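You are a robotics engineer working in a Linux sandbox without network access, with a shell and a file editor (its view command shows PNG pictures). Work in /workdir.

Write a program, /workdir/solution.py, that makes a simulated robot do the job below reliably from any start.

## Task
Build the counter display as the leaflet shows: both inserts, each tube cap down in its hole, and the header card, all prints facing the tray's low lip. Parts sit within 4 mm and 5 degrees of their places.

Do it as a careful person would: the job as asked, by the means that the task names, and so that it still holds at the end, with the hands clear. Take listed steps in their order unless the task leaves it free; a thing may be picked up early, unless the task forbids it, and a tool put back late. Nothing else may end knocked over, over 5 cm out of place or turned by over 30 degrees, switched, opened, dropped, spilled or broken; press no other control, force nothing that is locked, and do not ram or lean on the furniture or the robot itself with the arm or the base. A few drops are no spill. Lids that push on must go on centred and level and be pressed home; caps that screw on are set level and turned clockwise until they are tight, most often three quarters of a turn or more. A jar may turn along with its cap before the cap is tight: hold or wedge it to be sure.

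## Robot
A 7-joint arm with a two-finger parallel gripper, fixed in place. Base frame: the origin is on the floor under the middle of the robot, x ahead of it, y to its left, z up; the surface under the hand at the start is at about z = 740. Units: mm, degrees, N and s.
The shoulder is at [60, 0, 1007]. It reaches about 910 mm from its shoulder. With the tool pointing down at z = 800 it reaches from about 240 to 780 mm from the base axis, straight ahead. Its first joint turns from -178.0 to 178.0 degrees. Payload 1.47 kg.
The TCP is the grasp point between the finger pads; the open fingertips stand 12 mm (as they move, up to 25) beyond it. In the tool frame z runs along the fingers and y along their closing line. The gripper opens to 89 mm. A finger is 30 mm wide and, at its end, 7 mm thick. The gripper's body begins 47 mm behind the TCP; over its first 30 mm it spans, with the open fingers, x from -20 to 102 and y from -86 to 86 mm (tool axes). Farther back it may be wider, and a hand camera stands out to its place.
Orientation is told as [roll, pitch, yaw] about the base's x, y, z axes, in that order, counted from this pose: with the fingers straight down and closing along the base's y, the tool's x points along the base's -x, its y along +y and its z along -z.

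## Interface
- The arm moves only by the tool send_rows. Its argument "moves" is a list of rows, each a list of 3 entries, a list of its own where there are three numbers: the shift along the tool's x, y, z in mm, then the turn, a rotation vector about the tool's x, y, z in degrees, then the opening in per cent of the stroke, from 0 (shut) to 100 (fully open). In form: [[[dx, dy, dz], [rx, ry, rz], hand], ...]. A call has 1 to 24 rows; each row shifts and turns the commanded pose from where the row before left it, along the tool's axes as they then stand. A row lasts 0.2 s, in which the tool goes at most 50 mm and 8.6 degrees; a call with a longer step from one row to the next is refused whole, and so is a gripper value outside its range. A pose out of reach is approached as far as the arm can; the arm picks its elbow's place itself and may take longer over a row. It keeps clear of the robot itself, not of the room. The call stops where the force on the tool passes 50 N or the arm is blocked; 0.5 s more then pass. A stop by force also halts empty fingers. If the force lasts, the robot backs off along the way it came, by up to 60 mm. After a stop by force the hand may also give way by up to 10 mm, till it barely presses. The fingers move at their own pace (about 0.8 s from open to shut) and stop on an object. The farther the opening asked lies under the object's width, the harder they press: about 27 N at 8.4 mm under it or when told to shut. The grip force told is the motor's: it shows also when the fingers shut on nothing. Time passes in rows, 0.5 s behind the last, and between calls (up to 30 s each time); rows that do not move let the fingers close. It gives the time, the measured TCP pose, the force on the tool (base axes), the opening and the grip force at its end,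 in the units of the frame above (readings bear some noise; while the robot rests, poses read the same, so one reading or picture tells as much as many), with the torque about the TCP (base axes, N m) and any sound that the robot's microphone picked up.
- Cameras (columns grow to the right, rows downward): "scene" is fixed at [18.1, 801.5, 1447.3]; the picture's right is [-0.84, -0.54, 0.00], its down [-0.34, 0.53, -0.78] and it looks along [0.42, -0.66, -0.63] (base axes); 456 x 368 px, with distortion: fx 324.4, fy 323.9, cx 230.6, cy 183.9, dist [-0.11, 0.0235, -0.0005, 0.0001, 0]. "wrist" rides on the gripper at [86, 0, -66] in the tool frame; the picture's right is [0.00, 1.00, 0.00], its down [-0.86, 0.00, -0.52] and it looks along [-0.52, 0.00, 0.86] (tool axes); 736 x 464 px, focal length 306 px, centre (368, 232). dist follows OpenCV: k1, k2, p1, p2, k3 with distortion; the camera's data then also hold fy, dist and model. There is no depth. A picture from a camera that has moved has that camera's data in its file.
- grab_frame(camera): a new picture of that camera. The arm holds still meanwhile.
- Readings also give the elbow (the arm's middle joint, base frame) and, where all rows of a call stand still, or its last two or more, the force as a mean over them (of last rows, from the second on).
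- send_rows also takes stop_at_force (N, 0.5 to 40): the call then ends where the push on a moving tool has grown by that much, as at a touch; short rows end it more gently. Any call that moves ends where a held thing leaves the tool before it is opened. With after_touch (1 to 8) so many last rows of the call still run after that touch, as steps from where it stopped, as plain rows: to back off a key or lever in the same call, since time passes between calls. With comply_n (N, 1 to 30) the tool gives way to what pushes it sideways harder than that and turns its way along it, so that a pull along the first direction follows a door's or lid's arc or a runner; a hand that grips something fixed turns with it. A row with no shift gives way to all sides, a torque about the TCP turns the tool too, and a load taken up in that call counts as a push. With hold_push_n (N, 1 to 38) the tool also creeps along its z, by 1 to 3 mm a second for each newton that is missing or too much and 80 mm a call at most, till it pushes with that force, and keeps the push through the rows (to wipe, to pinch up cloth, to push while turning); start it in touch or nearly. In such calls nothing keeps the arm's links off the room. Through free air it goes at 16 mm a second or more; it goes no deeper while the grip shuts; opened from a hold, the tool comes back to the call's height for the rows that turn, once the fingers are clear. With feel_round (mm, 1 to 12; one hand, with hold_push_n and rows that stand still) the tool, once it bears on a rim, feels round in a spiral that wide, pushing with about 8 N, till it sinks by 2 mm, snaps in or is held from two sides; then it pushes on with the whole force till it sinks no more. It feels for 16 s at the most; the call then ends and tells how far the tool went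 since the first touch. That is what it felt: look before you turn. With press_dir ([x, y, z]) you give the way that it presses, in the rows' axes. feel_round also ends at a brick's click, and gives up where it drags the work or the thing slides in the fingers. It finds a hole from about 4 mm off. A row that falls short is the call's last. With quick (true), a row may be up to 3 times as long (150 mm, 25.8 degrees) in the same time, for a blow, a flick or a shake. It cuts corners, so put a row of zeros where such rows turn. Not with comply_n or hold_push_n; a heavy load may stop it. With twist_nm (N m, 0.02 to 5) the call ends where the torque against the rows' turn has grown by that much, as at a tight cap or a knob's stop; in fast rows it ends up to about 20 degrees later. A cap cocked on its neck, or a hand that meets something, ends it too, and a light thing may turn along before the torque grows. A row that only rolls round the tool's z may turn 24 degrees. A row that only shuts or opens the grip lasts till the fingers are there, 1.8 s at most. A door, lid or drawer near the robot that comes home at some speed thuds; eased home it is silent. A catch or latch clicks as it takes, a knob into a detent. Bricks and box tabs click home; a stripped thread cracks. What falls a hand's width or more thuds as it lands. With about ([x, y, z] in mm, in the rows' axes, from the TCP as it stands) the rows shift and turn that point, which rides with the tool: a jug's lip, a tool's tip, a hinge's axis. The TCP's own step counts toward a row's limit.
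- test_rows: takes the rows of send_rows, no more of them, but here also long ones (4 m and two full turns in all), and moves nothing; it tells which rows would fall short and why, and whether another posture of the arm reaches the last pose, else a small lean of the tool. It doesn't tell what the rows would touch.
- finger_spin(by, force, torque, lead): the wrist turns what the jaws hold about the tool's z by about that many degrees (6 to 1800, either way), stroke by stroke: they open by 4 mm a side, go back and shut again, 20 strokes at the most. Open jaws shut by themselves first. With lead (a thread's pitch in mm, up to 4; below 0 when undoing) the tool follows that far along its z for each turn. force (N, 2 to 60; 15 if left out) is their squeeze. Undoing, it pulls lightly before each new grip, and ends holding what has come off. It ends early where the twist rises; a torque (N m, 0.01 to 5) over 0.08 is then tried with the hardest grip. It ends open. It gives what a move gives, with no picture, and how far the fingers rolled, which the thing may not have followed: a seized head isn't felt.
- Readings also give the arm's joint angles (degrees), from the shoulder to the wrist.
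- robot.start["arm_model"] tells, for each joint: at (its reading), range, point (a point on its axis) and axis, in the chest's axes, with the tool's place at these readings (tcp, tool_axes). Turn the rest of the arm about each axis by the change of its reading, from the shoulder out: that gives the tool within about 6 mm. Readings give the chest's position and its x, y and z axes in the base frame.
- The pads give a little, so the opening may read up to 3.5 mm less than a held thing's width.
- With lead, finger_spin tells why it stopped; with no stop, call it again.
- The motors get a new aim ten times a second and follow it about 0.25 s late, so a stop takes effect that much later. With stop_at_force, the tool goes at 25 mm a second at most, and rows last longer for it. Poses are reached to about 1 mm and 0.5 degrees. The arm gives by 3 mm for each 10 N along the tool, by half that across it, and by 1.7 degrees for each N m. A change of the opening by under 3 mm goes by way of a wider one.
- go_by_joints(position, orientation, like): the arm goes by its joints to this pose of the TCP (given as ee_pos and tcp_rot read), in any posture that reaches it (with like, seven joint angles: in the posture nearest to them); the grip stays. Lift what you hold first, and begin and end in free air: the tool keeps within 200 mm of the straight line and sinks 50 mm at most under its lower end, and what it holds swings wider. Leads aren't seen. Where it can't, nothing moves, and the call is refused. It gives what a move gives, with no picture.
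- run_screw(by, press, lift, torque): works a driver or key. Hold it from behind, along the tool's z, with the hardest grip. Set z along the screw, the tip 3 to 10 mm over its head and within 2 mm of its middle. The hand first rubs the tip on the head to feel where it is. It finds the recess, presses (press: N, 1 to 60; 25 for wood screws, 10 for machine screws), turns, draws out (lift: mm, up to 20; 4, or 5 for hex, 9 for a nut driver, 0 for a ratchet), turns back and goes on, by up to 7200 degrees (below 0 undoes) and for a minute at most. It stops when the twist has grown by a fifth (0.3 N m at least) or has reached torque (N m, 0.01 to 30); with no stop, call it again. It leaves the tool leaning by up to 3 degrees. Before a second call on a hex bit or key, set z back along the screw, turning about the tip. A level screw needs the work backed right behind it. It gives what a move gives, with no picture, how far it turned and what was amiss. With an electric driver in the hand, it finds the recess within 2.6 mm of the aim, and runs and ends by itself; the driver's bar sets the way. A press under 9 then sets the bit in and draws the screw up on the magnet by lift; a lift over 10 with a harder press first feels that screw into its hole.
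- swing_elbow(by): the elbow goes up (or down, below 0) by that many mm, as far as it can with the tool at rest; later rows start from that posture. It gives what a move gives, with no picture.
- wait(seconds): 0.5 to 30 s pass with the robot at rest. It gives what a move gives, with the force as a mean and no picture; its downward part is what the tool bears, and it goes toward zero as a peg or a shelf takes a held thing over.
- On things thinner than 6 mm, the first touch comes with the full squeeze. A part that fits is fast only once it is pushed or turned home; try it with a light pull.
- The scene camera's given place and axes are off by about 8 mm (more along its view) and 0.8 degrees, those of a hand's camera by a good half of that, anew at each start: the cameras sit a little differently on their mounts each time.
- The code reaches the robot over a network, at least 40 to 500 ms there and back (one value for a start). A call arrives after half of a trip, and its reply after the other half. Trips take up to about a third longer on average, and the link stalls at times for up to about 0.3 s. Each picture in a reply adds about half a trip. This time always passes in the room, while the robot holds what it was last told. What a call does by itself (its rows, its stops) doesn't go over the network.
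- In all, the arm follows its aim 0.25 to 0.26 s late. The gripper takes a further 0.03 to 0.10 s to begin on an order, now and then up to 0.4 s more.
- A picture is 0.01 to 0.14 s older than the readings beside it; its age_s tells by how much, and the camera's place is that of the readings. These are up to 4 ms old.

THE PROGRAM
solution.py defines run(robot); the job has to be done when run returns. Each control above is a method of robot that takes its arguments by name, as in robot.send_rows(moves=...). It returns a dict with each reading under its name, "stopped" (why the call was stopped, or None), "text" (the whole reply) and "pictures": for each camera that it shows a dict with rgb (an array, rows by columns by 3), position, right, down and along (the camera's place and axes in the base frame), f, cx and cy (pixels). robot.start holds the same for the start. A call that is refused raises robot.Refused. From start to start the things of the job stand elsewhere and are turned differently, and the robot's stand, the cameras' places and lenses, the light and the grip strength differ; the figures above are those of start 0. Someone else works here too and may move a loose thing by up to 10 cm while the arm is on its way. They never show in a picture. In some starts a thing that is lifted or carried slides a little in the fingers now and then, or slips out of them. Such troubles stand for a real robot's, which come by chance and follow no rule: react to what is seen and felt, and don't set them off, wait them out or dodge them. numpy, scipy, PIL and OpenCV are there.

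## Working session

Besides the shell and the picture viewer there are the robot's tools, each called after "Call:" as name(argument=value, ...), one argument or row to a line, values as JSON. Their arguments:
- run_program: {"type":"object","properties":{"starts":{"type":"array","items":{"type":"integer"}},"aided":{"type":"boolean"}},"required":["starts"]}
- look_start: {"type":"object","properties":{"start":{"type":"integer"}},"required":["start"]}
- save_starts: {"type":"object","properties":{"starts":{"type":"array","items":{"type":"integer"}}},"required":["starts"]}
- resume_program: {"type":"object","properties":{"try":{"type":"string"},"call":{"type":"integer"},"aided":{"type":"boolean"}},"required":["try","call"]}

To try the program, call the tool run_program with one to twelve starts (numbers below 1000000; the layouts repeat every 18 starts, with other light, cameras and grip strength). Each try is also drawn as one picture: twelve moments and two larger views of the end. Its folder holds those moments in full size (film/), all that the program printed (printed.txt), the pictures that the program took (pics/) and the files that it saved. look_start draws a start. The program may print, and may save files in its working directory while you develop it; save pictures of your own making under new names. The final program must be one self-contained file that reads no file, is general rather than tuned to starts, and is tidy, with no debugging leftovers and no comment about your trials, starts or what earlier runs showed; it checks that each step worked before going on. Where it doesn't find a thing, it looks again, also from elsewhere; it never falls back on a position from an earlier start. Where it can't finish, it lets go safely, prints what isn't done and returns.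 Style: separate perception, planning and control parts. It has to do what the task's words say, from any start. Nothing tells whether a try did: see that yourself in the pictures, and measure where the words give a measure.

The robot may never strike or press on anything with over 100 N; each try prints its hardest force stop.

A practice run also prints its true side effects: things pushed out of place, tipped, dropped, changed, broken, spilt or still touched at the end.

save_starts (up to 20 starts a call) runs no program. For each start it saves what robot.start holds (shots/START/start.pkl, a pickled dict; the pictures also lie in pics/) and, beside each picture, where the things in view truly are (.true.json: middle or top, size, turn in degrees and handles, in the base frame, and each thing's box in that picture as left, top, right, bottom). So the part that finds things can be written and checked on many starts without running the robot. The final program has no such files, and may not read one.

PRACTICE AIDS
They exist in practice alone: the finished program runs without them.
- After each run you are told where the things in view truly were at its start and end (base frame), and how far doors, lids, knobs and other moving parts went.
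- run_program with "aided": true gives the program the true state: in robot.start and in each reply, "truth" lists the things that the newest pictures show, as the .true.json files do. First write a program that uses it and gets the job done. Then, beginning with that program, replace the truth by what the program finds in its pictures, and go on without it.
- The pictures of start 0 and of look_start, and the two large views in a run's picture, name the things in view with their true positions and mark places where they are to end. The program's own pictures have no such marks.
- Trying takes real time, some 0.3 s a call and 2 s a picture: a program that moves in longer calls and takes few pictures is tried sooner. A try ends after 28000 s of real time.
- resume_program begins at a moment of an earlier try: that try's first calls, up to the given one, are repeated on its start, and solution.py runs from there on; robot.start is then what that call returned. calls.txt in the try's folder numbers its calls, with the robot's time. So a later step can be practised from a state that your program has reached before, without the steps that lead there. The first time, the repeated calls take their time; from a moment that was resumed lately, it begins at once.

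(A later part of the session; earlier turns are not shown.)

View /workdir/view/a.png

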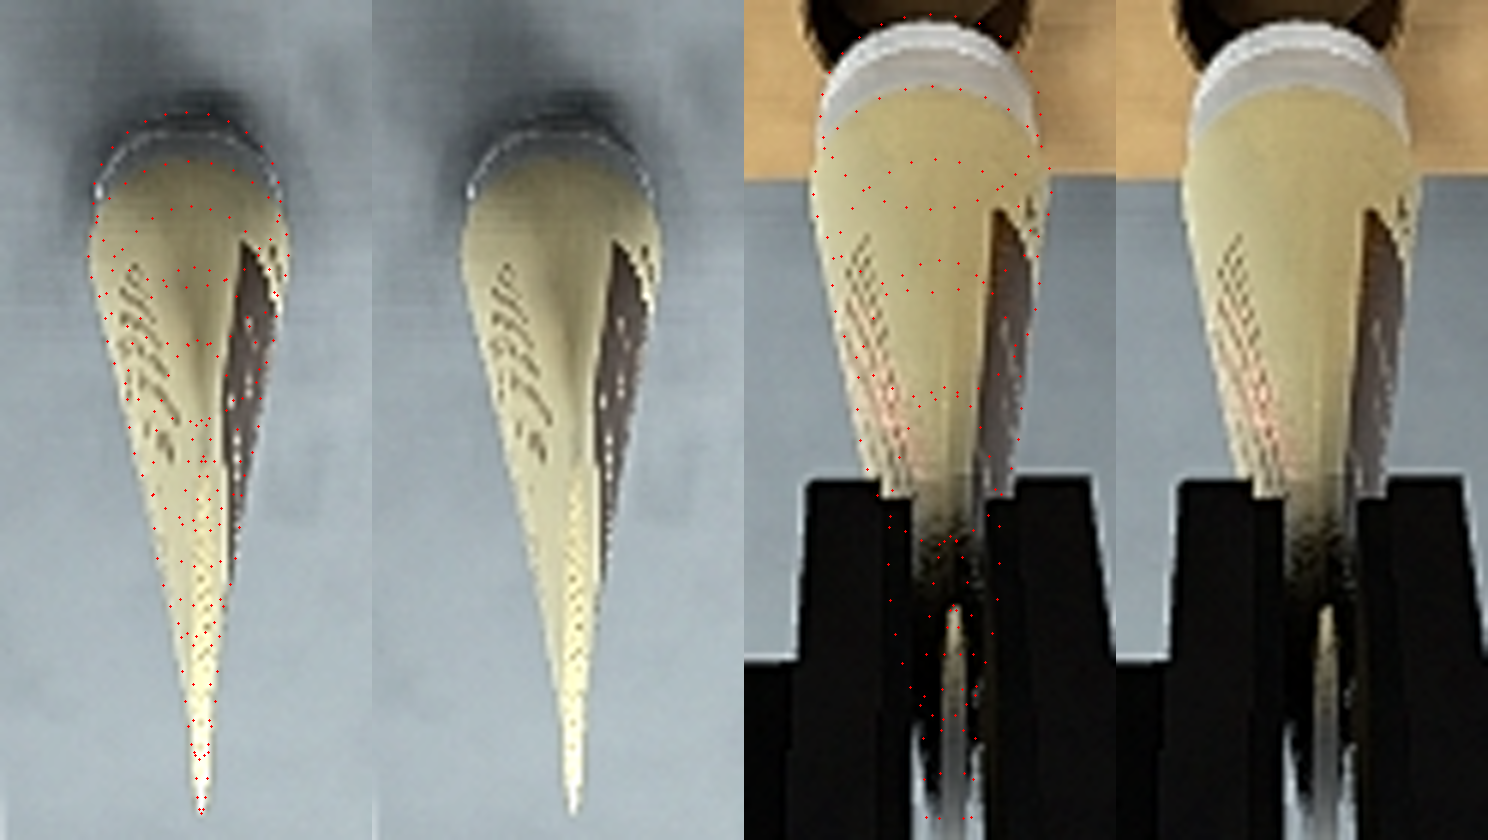

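```bash
cd /workdir && wc -l dev/src/*.py dev/debug.py && cat dev/src/a_head.py dev/src/b_parts.py
```

```text
   92 dev/src/a_head.py
  190 dev/src/b_parts.py
  350 dev/src/c_see.py
   74 dev/src/d_stock.py
  498 dev/src/e_plan.py
  104 dev/src/f_control.py
  324 dev/src/g_job.py
   67 dev/debug.py
 1699 total
"""Builds the counter display: two inserts, eight tubes and the header card go into the tray.

Units are millimetres, degrees and newtons. Poses are 4 x 4 matrices in the base frame.
"""
import collections
import copy
import itertools
from dataclasses import dataclass, field

import cv2
import numpy as np
from scipy.sparse.csgraph import dijkstra
from scipy.spatial.transform import Rotation


# ======================================================================================
# Geometry
# ======================================================================================

def frame(at=(0, 0, 0), yaw=0.0, pitch=0.0, roll=0.0):
    """The pose at a point, rolled about x, then pitched about y, then turned about z."""
    pose = np.eye(4)
    pose[:3, :3] = Rotation.from_euler("xyz", [roll, pitch, yaw], degrees=True).as_matrix()
    pose[:3, 3] = at
    return pose


def twisted(twist):
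    """The pose of a shift and a rotation vector."""
    pose = np.eye(4)
    pose[:3, :3] = Rotation.from_rotvec(twist[3:6], degrees=True).as_matrix()
    pose[:3, 3] = twist[:3]
    return pose


def twist_between(start, end):
    """The shift and the rotation vector that lead from one pose to another, in the first one's axes."""
    step = inverse(start) @ end
    return np.r_[step[:3, 3], Rotation.from_matrix(step[:3, :3]).as_rotvec(degrees=True)]


def apart(one, other):
    """The distance and the angle between two poses."""
    twist = twist_between(one, other)
    return np.linalg.norm(twist[:3]), np.linalg.norm(twist[3:])


def shifted(pose, shift):
    moved = pose.copy()
    moved[:3, 3] += shift
    return moved


def raised(pose, height):
    return shifted(pose, (0, 0, height))


def inverse(pose):
    return np.linalg.inv(pose)


def placed(poses, points):
    """Points given in the axes of one pose, or of a stack of poses, in the base frame."""
    return points @ np.swapaxes(poses[..., :3, :3], -1, -2) + poses[..., None, :3, 3]


def heading(pose):
    """The azimuth of a pose's x axis."""
    return np.degrees(np.arctan2(pose[1, 0], pose[0, 0]))


def wrapped(angle):
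    return (angle + 180) % 360 - 180


def unit(vectors):
    return vectors / np.maximum(np.linalg.norm(vectors, axis=-1, keepdims=True), 1e-9)


def lattice(xs, ys, zs):
    return np.array(list(itertools.product(xs, ys, zs)), float)


def circle(radius, centre, count=24):
    angles = np.linspace(0, 2 * np.pi, count, endpoint=False)
    return np.c_[np.cos(angles), np.sin(angles), 0 * angles] * radius + centre


def ramp(values, low, high):
    return np.clip((values - low) / (high - low), 0, 1)


# ======================================================================================
# The parts and the leaflet's plan
# ======================================================================================
# A part's origin is the middle of its underside, z is up and the print faces -y.
# The underside of a tube is its cap.

TABLE_HEIGHT = 740.0
TRAY_FLOOR, TRAY_RIM = 4.0, 38.0
WELL_FRONT, WELL_BACK, SLOT_MIDDLE = -60.4, 53.7, 58.7
INSERT_LENGTH, INSERT_WIDTH = 189.0, 55.0
INSERT_HEIGHTS = {"tall insert": 54.0, "low insert": 32.0}
INSERT_PLACES = {"tall insert": WELL_BACK - 28.4, "low insert": WELL_FRONT + 29.2}
HOLE_XS, HOLE_RADIUS, HOLE_DEPTH = (-70.5, -23.5, 23.5, 70.5), 13.4, 18.0
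TUBE_LENGTH, CRIMP_WIDTH, CAP_RADIUS, CAP_HEIGHT = 100.0, 38.0, 12.5, 17.5
CARD_WIDTH, CARD_HEIGHT, CARD_THICKNESS, CARD_FOOT = 189.0, 200.0, 3.0, 8.0
TUBE_ROWS = {"tall insert": ("cream", "cream", "pink", "pink"), "low insert": ("pink", "green", "green", "green")}


@dataclass
class Patch:
    """Points that show a colour, or any other colour, to a camera on the side that they face."""
    colour: str
    points: np.ndarray
    shown: bool = True
    facing: tuple = None


@dataclass
class Rim:
    """A closed line that is an edge in pictures, with a colour on the inner side."""
    colour: str
    points: np.ndarray
    hole: bool = False
    near_half: bool = False


@dataclass
class Shape:
    """What a part looks like and which room it takes.

    corners: their convex hull is the part; colour fills its outline
    boxes:   (pose, half size) of boxes that cover it
    rests:   for each way in which it rests on the table, its pose there and the patches that it
             shows; the first patch lies over the middle and looks the same at any heading
    """
    corners: np.ndarray
    colour: str
    boxes: list
    rests: dict
    rims: list = field(default_factory=list)
    headings: tuple = (-180, 180, 6)
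    grain: float = 8.0

    @property
    def middle(self):
        return (self.corners.min(0) + self.corners.max(0)) / 2


def box(xs, ys, zs, pose=np.eye(4)):
    low, high = np.array([xs, ys, zs], float).T
    return pose @ frame((low + high) / 2), (high - low) / 2


def both(half):
    return (-half, half)


def tray_shape():
    side = [(-63.5, 0), (63.5, 0), (63.5, TRAY_RIM), (24, TRAY_RIM), (-63.5, 20)]
    around = np.r_[lattice(both(110), (-45, 0, 45), [25]), lattice((-75, -25, 25, 75), both(75), [25])]
    patches = [Patch("brown", lattice([0], [0], (5, 15))),
               Patch("brown", lattice((-92, -45, 45, 92), (-56, 0, 56), [15])),
               Patch("brown", around, shown=False)]
    boxes = [box(both(99), both(63.5), (0, 20)), box(both(99), (WELL_BACK, 63.5), (0, TRAY_RIM)),
             box((-99, -96), (-30, 63.5), (0, TRAY_RIM)), box((96, 99), (-30, 63.5), (0, TRAY_RIM))]
    corners = np.array([(x, y, z) for x in both(99) for y, z in side], float)
    return Shape(corners, "brown", boxes, {"upright": (np.eye(4), patches)}, headings=(-90, 90, 6))


def insert_shape(height):
    xs, ys = both(INSERT_LENGTH / 2), both(INSERT_WIDTH / 2)
    top = lattice(xs, ys, [height])[[0, 1, 3, 2]]
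    outline = np.vstack([np.linspace(a, b, int(np.linalg.norm(b - a) / 4), endpoint=False)
                         for a, b in zip(top, np.roll(top, -1, 0))])
    rims = [Rim("tan", circle(HOLE_RADIUS, (x, 0, height), 32), hole=True) for x in HOLE_XS] + [Rim("tan", outline)]
    around = np.r_[lattice(both(103), (-15, 15), [height]), lattice((-70, 0, 70), both(36), [height])]
    patches = [Patch("tan", lattice([0], [0], [height])),
               Patch("tan", np.r_[lattice((-88, -47, 0, 47, 88), (-21, 21), [height]), lattice(both(47), [0], [height])]),
               Patch("bright tan", lattice(HOLE_XS, both(5), [height]), shown=False),
               Patch("bright tan", around, shown=False)]
    return Shape(lattice(xs, ys, (0, height)), "tan", [box(xs, ys, (0, height))], {"upright": (np.eye(4), patches)},
                 rims, headings=(-90, 90, 5), grain=6.0)


def tube_shape(colour):
    crimp = lattice(both(CRIMP_WIDTH / 2), both(0.8), [TUBE_LENGTH])
    shoulder = circle(CAP_RADIUS, (0, 0, CAP_HEIGHT), 40)
    foot = circle(CAP_RADIUS, (0, 0, 0), 40)
    body = np.r_[lattice(both(6), [0], (30, 45)), lattice(both(9), [0], (60, 75)), lattice((-12, 0, 12), [0], [92])]
    beside = np.r_[lattice(both(20), [0], (10, 40)), lattice(both(25), [0], (70, 95)), lattice(both(8), [0], [109])]
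    lying = [Patch(colour, lattice([0], (-3, 3), [50])), Patch(colour, body),
             Patch("white", lattice((-5, 0, 5), [0], (4, 10))), Patch("table", beside),
             Patch(colour, lattice([0], [0], (-8, 6)), shown=False)]
    standing = [Patch(colour, lattice([0], [0], (30, 55, 80))), Patch(colour, body),
                Patch(colour, np.r_[lattice([0], both(20), (25, 55)), lattice(both(10), both(12), [95])], shown=False)]
    print_up = frame((0, 0, 8), roll=-98) @ frame((0, 0, -TUBE_LENGTH / 2))
    rests = {"lying": (print_up, lying), "upright": (np.eye(4), standing)}
    boxes = [box(both(15.5), both(CAP_RADIUS), (0, 55)), box(both(CRIMP_WIDTH / 2), both(7.5), (55, TUBE_LENGTH))]
    rims = [Rim("coloured", shoulder, near_half=True), Rim("plain", foot, near_half=True)]
    return Shape(np.r_[foot, shoulder, crimp], "part", boxes, rests, rims, headings=(-180, 180, 10), grain=5.0)


def card_shape():
    xs, ys, front = both(CARD_WIDTH / 2), both(CARD_THICKNESS / 2), (0, -1, 0)
    patches = [Patch("card", lattice([0], [0], (55, 90)), facing=front),
               Patch("card", lattice((-84, -40, 40, 84), [0], (55, 90)), facing=front),
               Patch("card", lattice(both(80), [0], (10, 25)), facing=front),
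               Patch("card", lattice(both(106), [0], (20, 60, 100)), shown=False, facing=front),
               Patch("pale", lattice(np.linspace(-80, 80, 7), [-3], (160, 188)), facing=front),
               Patch("white", lattice((-48, -16, 16, 48), [-16], [12]))]
    return Shape(lattice(xs, ys, (0, CARD_HEIGHT)), "print", [box(xs, ys, (0, CARD_HEIGHT))],
                 {"upright": (frame((0, 0, CARD_FOOT), roll=2), patches)}, headings=(-180, 180, 5))


def block_shape():
    xs, ys = both(60), both(35)
    return Shape(lattice(xs, ys, (0, 34)), "white", [box(xs, ys, (0, 34))], {})


def leaflet_shape():
    slant = frame(roll=-27)
    sheet = lambda xs, zs: placed(slant, lattice(xs, [0], zs))
    patches = [Patch("table", lattice([0], [-14], [0])),
               Patch("paper", sheet(np.linspace(-195, 195, 9), [9])),
               Patch("paper", sheet(both(198), (40, 80, 120))),
               Patch("coloured", sheet((35, 50, 65, 130, 150, 170), (42, 58))),
               Patch("table", lattice(np.linspace(-195, 195, 7), [-14], [0])),
               *[Patch("table", sheet([x], (3, 12, 21, 30))) for x in both(226)]]
    return Shape(sheet(both(210), (0, 297)), "paper", [box(both(210), (0, 60), (0, 297), slant)],
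                 {"upright": (np.eye(4), patches)}, headings=(-135, -45, 3), grain=10.0)


def tin_shape():
    patches = [Patch("blue", lattice([0], [0], (15, 35))), Patch("blue", circle(22, (0, 0, 20), 8)),
               Patch("blue", circle(55, (0, 0, 5), 8), shown=False)]
    corners = np.r_[circle(35, (0, 0, 0)), circle(35, (0, 0, 110))]
    return Shape(corners, "part", [box(both(40), both(40), (0, 120))], {"upright": (np.eye(4), patches)},
                 headings=(0, 1, 1))


SHAPES = {"tray": tray_shape(), "card": card_shape(), "block": block_shape(), "leaflet": leaflet_shape(),
          "tin": tin_shape(), **{name: insert_shape(height) for name, height in INSERT_HEIGHTS.items()},
          **{colour + " tube": tube_shape(colour) for colour in ("cream", "pink", "green")}}


@dataclass(eq=False)
class Thing:
    """A part in the room. rest is how it lies on the table, or "held", or "built" once in the display."""
    kind: str
    pose: np.ndarray
    rest: str = "upright"

    @property
    def shape(self):
        return SHAPES[self.kind]

    @property
    def middle(self):
        return placed(self.pose, self.shape.middle[None])[0]

    @property
    def is_tube(self):
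        return self.kind.endswith("tube")

    def at(self, pose, rest=None):
        return Thing(self.kind, pose, rest or self.rest)


def block_of(card):
    """The slotted block in which a card stands."""
    level = frame((*card.pose[:2, 3], card.pose[2, 3] - CARD_FOOT), heading(card.pose))
    return Thing("block", level)


def solids(things):
    """The boxes that cover some things: poses that map into each box's axes, and half sizes."""
    boxes = [(inverse(thing.pose @ pose), half) for thing in things for pose, half in thing.shape.boxes]
    return np.reshape([pose for pose, _ in boxes], (-1, 4, 4)), np.reshape([half for _, half in boxes], (-1, 3))
```

```bash
cd /workdir && cat dev/src/c_see.py dev/src/d_stock.py
```

```text
# ======================================================================================
# Perception
# ======================================================================================

# How far a fit may move a thing: shifts along, then turns about, its level axes or those of the fingers.
ON_TABLE = np.array([30, 30, 0, 0, 0, 15.0])
LEANING = np.array([30, 30, 0, 3, 0, 15.0])
ANY_WAY = np.array([30, 30, 30, 15, 15, 15.0])
BETWEEN_PADS = np.array([10, 1, 10, 1, 10, 0.5])
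DANGLING = np.array([1, 0.2, 0.15, 2, 1, 0])
MOUNT_SPREAD = np.array([6, 6, 12, 0.8, 0.8, 0.8])


def colour_maps(rgb, grey):
    """For each named colour, how well each pixel shows it (0 to 1), judged against the table's grey."""
    red, green, blue = np.moveaxis(np.log((rgb + 6) / (grey + 6)), -1, 0)
    hue = np.degrees(np.arctan2(blue - green, red - green))
    strength, light = np.hypot(blue - green, red - green), green

    def tint(low, high, least):
        return ramp(hue, low - 4, low + 4) * ramp(hue, high + 4, high - 4) * ramp(strength, 0.7 * least, 1.3 * least)

    plain = ramp(strength, 0.14, 0.08)
    maps = {"plain": plain * ramp(light, -1.2, -0.9), "coloured": 1 - plain,
            "white": plain * ramp(light, 0.15, 0.3),
            "table": plain * ramp(light, 0.38, 0.24) * ramp(light, -1.2, -0.9),
            "paper": ramp(strength, 0.2, 0.14) * ramp(light, 0.1, 0.24),
            "pale": ramp(strength, 0.3, 0.22) * ramp(light, 0.05, 0.25),
            "brown": tint(-56, -15, 0.17) * ramp(light, -0.1, -0.3),
            "card": tint(-62, -20, 0.09) * ramp(light, 0.2, 0.0),
            "tan": tint(-74, -46, 0.24),
            "pink": tint(-22, 30, 0.13), "green": tint(-170, -98, 0.13), "blue": tint(105, 165, 0.3),
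            "cream": tint(-92, -44, 0.09),
            "black": ramp(light, -0.8, -1.0) * ramp(strength, 0.3, 0.2)}
    maps["bright tan"] = maps["tan"] * ramp(light, -0.2, 0.0)
    maps["part"] = np.maximum(maps["coloured"], maps["white"])
    maps["print"] = np.maximum(maps["card"], maps["pale"])
    return {name: (255 * values).astype(np.uint8) for name, values in maps.items()}


class View:
    """One picture of the wrist camera, taken at a pose of the tool."""

    def __init__(self, picture, tool, eye):
        self.eye, self.given = eye, tool @ eye.given
        self.focal, self.centre = picture["f"], np.array([picture["cx"], picture["cy"]]) - 0.5
        self.rgb = cv2.GaussianBlur(np.asarray(picture["rgb"], np.float32), (0, 0), 0.6)
        self.maps = colour_maps(cv2.GaussianBlur(self.rgb, (0, 0), 0.7), self._table_grey())
        self.open = ~self._hand()

    @property
    def pose(self):
        return self.given @ self.eye.mount

    def project(self, points, pose=None):
        """The pixels of some points; those that are not in front of the lens fall far outside."""
        pose = self.pose if pose is None else pose
        seen = (points - pose[:3, 3]) @ pose[:3, :3]
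        ahead = seen[..., 2:] > 15
        return np.where(ahead, seen[..., :2] / np.where(ahead, seen[..., 2:], 1) * self.focal + self.centre, -1e4)

    def lookup(self, image, pixels):
        """The values of an image at the nearest pixels, zero outside it."""
        height, width = image.shape[:2]
        column, row = np.moveaxis(np.rint(pixels).astype(int), -1, 0)
        inside = (column > 1) & (column < width - 2) & (row > 1) & (row < height - 2)
        return image[row * inside, column * inside] * inside

    def colours(self, pixels):
        return cv2.remap(self.rgb, pixels.astype(np.float32), None, cv2.INTER_LINEAR, borderMode=cv2.BORDER_REPLICATE)

    def hides(self, things, points):
        """Which points lie behind or in any of the things."""
        into, half = solids(things)
        start, end = placed(into, self.pose[None, :3, 3]), placed(into, points)
        along = end - start + 1e-9
        low, high = (-half[:, None] - start) / along, (half[:, None] - start) / along
        enters, leaves = np.minimum(low, high).max(-1), np.maximum(low, high).min(-1)
        return ((enters < leaves) & (enters < 0.995) & (leaves > 0)).any(0)

    def cover(self, thing):
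        """Takes a thing's outline out of the part of the picture that is looked at."""
        corners = thing.shape.corners
        spokes = np.linspace(corners, corners.mean(0), 12).reshape(-1, 3)
        pixels = self.project(placed(thing.pose, spokes))
        pixels = pixels[pixels[:, 0] > -1e4]
        if len(pixels) > 2:
            mask = np.zeros(self.open.shape, np.uint8)
            cv2.fillConvexPoly(mask, cv2.convexHull(pixels.astype(np.int32)), 1)
            self.open = self.open & (cv2.dilate(mask, np.ones((5, 5), np.uint8)) == 0)

    def _table_grey(self):
        """The table's colour in this picture: the commonest one near the last known."""
        pixels = self.project(lattice(range(400, 780, 6), range(-330, 560, 6), [self.eye.table]))
        pixels = pixels[self.lookup(np.ones(self.rgb.shape[:2], bool), pixels)]
        if len(pixels) > 150:
            seen = np.log(self.colours(pixels[:, None])[:, 0] + 6)
            seen = seen[seen[:, 1] > np.log(55)]
            grey = np.median(seen, 0) if self.eye.grey is None else np.log(self.eye.grey + 6)
            for spread in (0.14, 0.08, 0.06):
                off = seen - grey
                alike = seen[(np.ptp(off, axis=1) < spread) & (np.abs(off[:, 1]) < 0.3)]
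                if len(alike) > 60:
                    grey = np.median(alike, 0)
            if self.eye.grey is None:
                self.eye.grey = np.exp(grey) - 6
            return (np.exp(grey) - 6).astype(np.float32)
        return np.float32([120, 120, 120] if self.eye.grey is None else self.eye.grey)

    def _hand(self):
        black = (self.maps["black"] > 128).astype(np.uint8)
        black[:int(self.centre[1]) + 25] = 0
        black = cv2.morphologyEx(black, cv2.MORPH_OPEN, np.ones((7, 7), np.uint8))
        black = cv2.morphologyEx(black, cv2.MORPH_CLOSE, np.ones((9, 9), np.uint8))
        return cv2.dilate(black, np.ones((9, 9), np.uint8)) > 0


@dataclass
class Edges:
    """Points of a thing, in its own axes, with the edges found for them in one view."""
    view: View
    points: np.ndarray
    normals: np.ndarray
    pixels: np.ndarray
    sought: int

    def misfit(self, pose, camera=None):
        return ((self.view.project(placed(pose, self.points), camera) - self.pixels) * self.normals).sum(1)


def silhouette(view, thing):
    """Points along a thing's outline in a view, with the outward normals there."""
    corners = thing.shape.corners
    pixels = view.project(placed(thing.pose, corners))
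    if pixels.min() <= -1e4:
        return np.zeros((0, 3)), np.zeros((0, 2))
    first = cv2.convexHull(pixels.astype(np.float32), returnPoints=False)[:, 0]
    second = np.roll(first, -1)
    sides = pixels[second] - pixels[first]
    normals = unit(sides[:, ::-1] * (1, -1))
    normals *= np.sign((normals * (pixels[first] - pixels[first].mean(0))).sum(1, keepdims=True))
    ends = np.r_[0, np.cumsum(np.minimum(np.linalg.norm(sides, axis=1), 300))]
    side, share = np.divmod(np.interp(np.arange(1, ends[-1], 3), ends, np.arange(len(ends))), 1)
    side = side.astype(int)
    return corners[first[side]] + share[:, None] * (corners[second[side]] - corners[first[side]]), normals[side]


def rim_line(view, thing, rim):
    """The points of a rim that face the camera, with the normals that lead away from its colour."""
    world = placed(thing.pose, rim.points)
    pixels = view.project(world)
    normals = unit((np.roll(pixels, -1, 0) - np.roll(pixels, 1, 0))[:, ::-1] * (1, -1))
    if rim.near_half:
        keep = (unit(world - world.mean(0)) * unit(view.pose[:3, 3] - world)).sum(1) > 0
        inner = view.project(world + 3 * thing.pose[:3, 2])
    else:
        keep = np.full(len(world), (view.pose[:3, 3] - world[0]) @ thing.pose[:3, 2] > 0)
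        inner = view.project(world + (-3 if rim.hole else 3) * unit(world.mean(0) - world))
    normals *= np.sign(((pixels - inner) * normals).sum(1, keepdims=True))
    return rim.points[keep], normals[keep]


def find_edges(view, thing, line, colour, reach, blockers, shaded=False):
    """Seeks, along each normal of a line, the strongest step from a colour to another or a darker one."""
    points, normals = line
    world = placed(thing.pose, points)
    pixels = view.project(world)
    free = view.lookup(view.open, pixels) & ~view.hides(blockers, world)
    points, normals, pixels = points[free], normals[free], pixels[free]
    if not len(points):
        return Edges(view, points, normals, pixels, 0)
    offsets = np.arange(-reach, reach + 0.01, 0.25)
    along = lambda extra: pixels[:, None] + normals[:, None] * (offsets[None, :, None] + extra)
    step = np.linalg.norm(view.colours(along(0.9)) - view.colours(along(-0.9)), axis=-1)
    inner, outer = (view.lookup(view.maps[colour], along(extra)).astype(int) for extra in (-2.2, 2.2))
    ends = outer < inner - 80
    if shaded:
        ends |= view.colours(along(2.2)).sum(-1) < 0.82 * view.colours(along(-2.2)).sum(-1)
    peak = (step >= np.roll(step, 1, 1)) & (step >= np.roll(step, -1, 1)) & (np.abs(offsets) < reach)
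    merit = step * (peak & ends & (inner > 110) & view.lookup(view.open, along(2.2))) * (1 - 0.3 * np.abs(offsets) / reach)
    best, rows = merit.argmax(1).clip(1, len(offsets) - 2), np.arange(len(points))
    before, here, after = (step[rows, best + k] for k in (-1, 0, 1))
    offset = offsets[best] + 0.125 * (after - before) / np.maximum(2 * here - before - after, 1e-3)
    found = merit[rows, best] > 9
    return Edges(view, points[found], normals[found], (pixels + normals * offset[:, None])[found], len(points))


def edges_of(view, thing, reach, blockers):
    """The edges of a thing in a view. Outlines are left out where they would lie against other parts."""
    shape, found = thing.shape, []
    if thing.kind == "card":
        if unit(view.pose[:3, 3] - thing.middle) @ thing.pose[:3, 1] > -0.2:
            return []
        blockers = [*blockers, block_of(thing)] if thing.rest == "upright" else blockers
    if thing.rest in shape.rests or not shape.rims:
        found.append(find_edges(view, thing, silhouette(view, thing), shape.colour, reach, blockers))
    for rim in shape.rims:
        if rim.colour != "plain" or thing.rest == "held":
            found.append(find_edges(view, thing, rim_line(view, thing, rim), rim.colour, reach, blockers,
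                                    shaded=rim.colour != "coloured"))
    return found


def adjusted(misfit, values, spread, scale):
    """The values, expected within a spread around zero, that make the misfits small; outliers count for little."""
    errors = misfit(values)
    slopes = np.stack([(misfit(values + 0.01 * step) - errors) / 0.01 for step in np.eye(len(values))], axis=1)
    change = np.zeros(len(values))
    for _ in range(8):
        weighted = slopes.T / (1 + ((errors + slopes @ change) / scale) ** 2)
        change = -np.linalg.solve(weighted @ slopes + np.diag(spread ** -2.0), weighted @ errors + values / spread ** 2)
    return values + change


def support(pairs):
    """The share of the sought edges that were found where their things' poses put them."""
    fitting = sum((np.abs(edges.misfit(thing.pose)) < 1).sum() for thing, edges in pairs)
    return fitting / max(20, sum(edges.sought for _, edges in pairs))


def nudged(thing, twist, pivot=None):
    """A thing's pose after a twist in the axes of a pivot, by default the level ones at its origin."""
    pivot = frame(thing.pose[:3, 3], heading(thing.pose)) if pivot is None else pivot
    return pivot @ twisted(twist) @ inverse(pivot) @ thing.pose


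class Eye:
    """Finds things in views. Learns how the camera really sits on the hand and how high the table is."""

    def __init__(self, picture, tool):
        camera = frame(picture["position"])
        camera[:3, :3] = Rotation.from_matrix(np.transpose([picture["right"], picture["down"], picture["along"]])).as_matrix()
        self.given, self.mount = inverse(tool) @ camera, np.eye(4)
        self.table = TABLE_HEIGHT
        self.grey = None

    def resting(self, kind, rest, x, y, yaw):
        return Thing(kind, frame((x, y, self.table), yaw) @ SHAPES[kind].rests[rest][0], rest)

    @staticmethod
    def likeness(views, patches, poses):
        """For each pose, how well the views show the patches (0 to 1); unseen patches count for little."""
        total = np.zeros(len(poses))
        for patch in patches:
            world = placed(poses, patch.points)
            shown, seen = np.zeros(world.shape[:2]), np.zeros(world.shape[:2])
            for view in views:
                pixels = view.project(world)
                weight = view.lookup(view.open, pixels).astype(float)
                if patch.facing is not None:
                    sight = unit(view.pose[:3, 3] - world)
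                    weight *= ramp((sight * (poses[:, :3, :3] @ patch.facing)[:, None]).sum(-1), 0.08, 0.3)
                shown += weight * view.lookup(view.maps[patch.colour], pixels) / 255
                seen += weight
            share = (shown if patch.shown else seen - shown) / np.maximum(seen, 1e-6)
            trust = np.minimum(seen, 1)
            total += np.log(0.02 + 0.98 * ((share * trust).sum(1) + 0.1) / (trust.sum(1) + 0.3))
        return np.exp(total / len(patches))

    def shows(self, views, thing, rest=None):
        """How well the views show a thing at its pose."""
        return self.likeness(views, thing.shape.rests[rest or thing.rest][1], thing.pose[None])[0]

    def misses(self, view, thing, others):
        """Whether a view shows the whole place of a thing that rests on the table, and the thing is not there."""
        if thing.rest not in thing.shape.rests:
            return False
        points = placed(thing.pose, thing.shape.rests[thing.rest][1][1].points)
        sight = view.pose[:3, 3] - thing.middle
        if np.linalg.norm(sight) > 520 or unit(sight) @ (-thing.pose[:3, 1] if thing.kind == "card" else (0, 0, 1)) < 0.45:
            return False
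        clear = view.lookup(view.open, view.project(points)) & ~view.hides(others, points)
        return clear.all() and self.shows([view], thing) < 0.35

    def search(self, views, kind, rest, area, count=1):
        """The likeliest places of a kind of thing in an area (x range, y range), as (likeness, thing)."""
        shape = SHAPES[kind]
        lie, patches = shape.rests[rest]
        yaws = np.arange(*shape.headings, dtype=float)

        def rated(places, used):
            poses = np.tile(np.eye(4), (len(places), 1, 1))
            poses[:, :3, :3] = Rotation.from_euler("z", places[:, 2:], degrees=True).as_matrix()
            poses[:, :2, 3], poses[:, 2, 3] = places[:, :2], self.table
            return np.concatenate([self.likeness(views, used, part @ lie)
                                   for part in np.array_split(poses, len(poses) // 20000 + 1)])

        spots = lattice(np.arange(*area[0], shape.grain), np.arange(*area[1], shape.grain), [-90])
        spots = spots[rated(spots, patches[:1]) > 0.4]
        places = np.c_[np.repeat(spots[:, :2], len(yaws), 0), np.tile(yaws, len(spots))]
        if len(places):
            places = places[rated(places, patches[1:2]) > 0.5]
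        if not len(places):
            return []
        scores, found = rated(places, patches), []
        around = lattice(*[np.linspace(-0.7, 0.7, 5)] * 3) * (shape.grain, shape.grain, shape.headings[2])
        while len(found) < count and scores.max() > 0.3:
            near = places[scores.argmax()] + around
            fine = rated(near, patches)
            best = near[fine >= fine.max() - 0.01].mean(0)
            found.append((fine.max(), self.resting(kind, rest, *best)))
            local = placed(inverse(frame((*best[:2], 0), best[2])), places)[:, :2]
            scores[(np.abs(local) < np.abs(placed(lie, shape.corners)[:, :2]).max(0) + 12).all(1)] = 0
        return sorted(found, key=lambda entry: -entry[0])

    def fit(self, views, thing, freedom=ON_TABLE, blockers=(), reaches=(7, 4, 2, 2), pivot=None):
        """Moves a thing till its edges lie on those in the views.

        Gives the moved thing and the share of its visible edges that were found there.
        """
        axes = np.eye(6)[freedom > 0]
        values, moved = np.zeros(len(axes)), thing
        for reach in reaches:
            edges = [found for view in views for found in edges_of(view, moved, reach, blockers)]

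            def misfit(trial):
                pose = nudged(thing, trial @ axes, pivot)
                return np.concatenate([[]] + [found.misfit(pose) for found in edges])

            values = adjusted(misfit, values, axes @ freedom, max(0.5, reach / 4))
            moved = thing.at(nudged(thing, values @ axes, pivot))
        return moved, support([(moved, found) for found in edges])

    def calibrate(self, views, things, blockers=(), reaches=(6, 4, 2, 2)):
        """Fits the camera's mount and the places of some things on the table to the views, all at once.

        Gives the share of their visible edges that were found.
        """
        spread = np.r_[MOUNT_SPREAD, np.tile(ON_TABLE[[0, 1, 5]], len(things))]

        def posed(trial):
            return [nudged(thing, np.r_[x, y, 0, 0, 0, yaw]) for thing, (x, y, yaw) in zip(things, trial[6:].reshape(-1, 3))]

        for reach in reaches:
            pairs = [(thing, found) for thing in things for view in views
                     for found in edges_of(view, thing, reach, [other for other in blockers if other is not thing])]

            def misfit(trial):
                cameras = {view: view.given @ twisted(trial) for view in views}
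                poses = dict(zip(things, posed(trial)))
                return np.concatenate([found.misfit(poses[thing], cameras[found.view]) for thing, found in pairs])

            start = np.r_[twist_between(np.eye(4), self.mount), np.zeros(3 * len(things))]
            values = adjusted(misfit, start, spread, max(0.5, reach / 4))
            for thing, pose in zip(things, posed(values)):
                thing.pose = pose
            self.mount = twisted(values)
        return support(pairs)


WORK_AREA = ((200, 1050), (-560, 780))
LIKELY, SUPPORTED = 0.62, 0.3
PARTS = collections.Counter(["card", "tray", *INSERT_HEIGHTS, *[colour + " tube" for row in TUBE_ROWS.values() for colour in row]])


def area_around(point, radius):
    return [(value - radius, value + radius) for value in point[:2]]


def masked(views, things):
    """Copies of some views in which the things are not looked at."""
    copies = [copy.copy(view) for view in views]
    for view, thing in itertools.product(copies, things):
        view.cover(thing)
    return copies


def variants(thing):
    """The poses that a thing's colours don't tell apart."""
    return [thing, thing.at(thing.pose @ frame(yaw=180))] if thing.kind == "tray" else [thing]


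def facing_print(eye, views, tube):
    """The tube, turned over about its axis if its dark label is on the other side."""
    label, brightness = lattice((-6, 0, 6), [0], (45, 55, 65)), []
    plain = lattice((-9, 0, 9), [0], [90])
    for view in views:
        side = unit(view.pose[:3, 3] - tube.middle) @ tube.pose[:3, 1]
        spots = [view.project(placed(tube.pose, points + (0, np.sign(side) * depth, 0)))
                 for points, depth in ((label, 6), (plain, 2))]
        if abs(side) > 0.5 and all(view.lookup(view.open, pixels).all() for pixels in spots):
            dark, light = (np.percentile(view.colours(pixels[:, None]).sum(-1), 30) for pixels in spots)
            brightness.append(np.sign(side) * (dark / light - 0.72))
    return tube if np.sum(brightness) >= 0 else tube.at(tube.pose @ frame(yaw=180))


def sightings(eye, views, kind, area, others, count=1):
    """Up to count things of a kind that rest on the table in an area, best first; others are known and not sought."""
    views = masked(views, [other for other in others if other.kind in ("leaflet", "card") or other.rest == "held"])
    freedom = LEANING if kind == "card" else ON_TABLE
    rated = []
    for rest in SHAPES[kind].rests:
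        for likeness, rough in eye.search(views, kind, rest, area, count + 3):
            for variant in variants(rough) if likeness > LIKELY else []:
                thing, share = eye.fit(views, variant, freedom, [other for other in others if other.kind != "block"])
                likeness = eye.shows(views, thing)
                if likeness > LIKELY and share > SUPPORTED:
                    rated.append((likeness * share, thing))
    found = []
    for _, thing in sorted(rated, key=lambda entry: -entry[0]):
        if len(found) < count and all(np.linalg.norm(thing.middle - other.middle) > 22 for other in found + others):
            found.append(facing_print(eye, views, thing) if thing.is_tube else thing)
    return found


def take_stock(eye, views):
    """Finds everything on the table in the first views, and the camera's mount with it."""

    def roughly(kind, seen, count=1, rest="upright"):
        return [thing for likeness, thing in eye.search(seen, kind, rest, WORK_AREA, count) if likeness > LIKELY]

    tall = roughly("leaflet", views) + roughly("card", views)
    clear = masked(views, tall)
    flat = roughly("tray", clear) + roughly("tall insert", clear, 2)
    tubes = [tube for kind, count in PARTS.items() if "lying" in SHAPES[kind].rests
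             for tube in roughly(kind, masked(clear, flat), count, "lying")]
    if tubes:
        eye.calibrate(clear, tubes, reaches=(12, 9, 6, 4, 2))
    things = roughly("leaflet", views) + roughly("tin", views)
    for kind, count in PARTS.items():
        things += sightings(eye, views, kind, WORK_AREA, things, count)
    return things + [block_of(thing) for thing in things if thing.kind == "card"]
```

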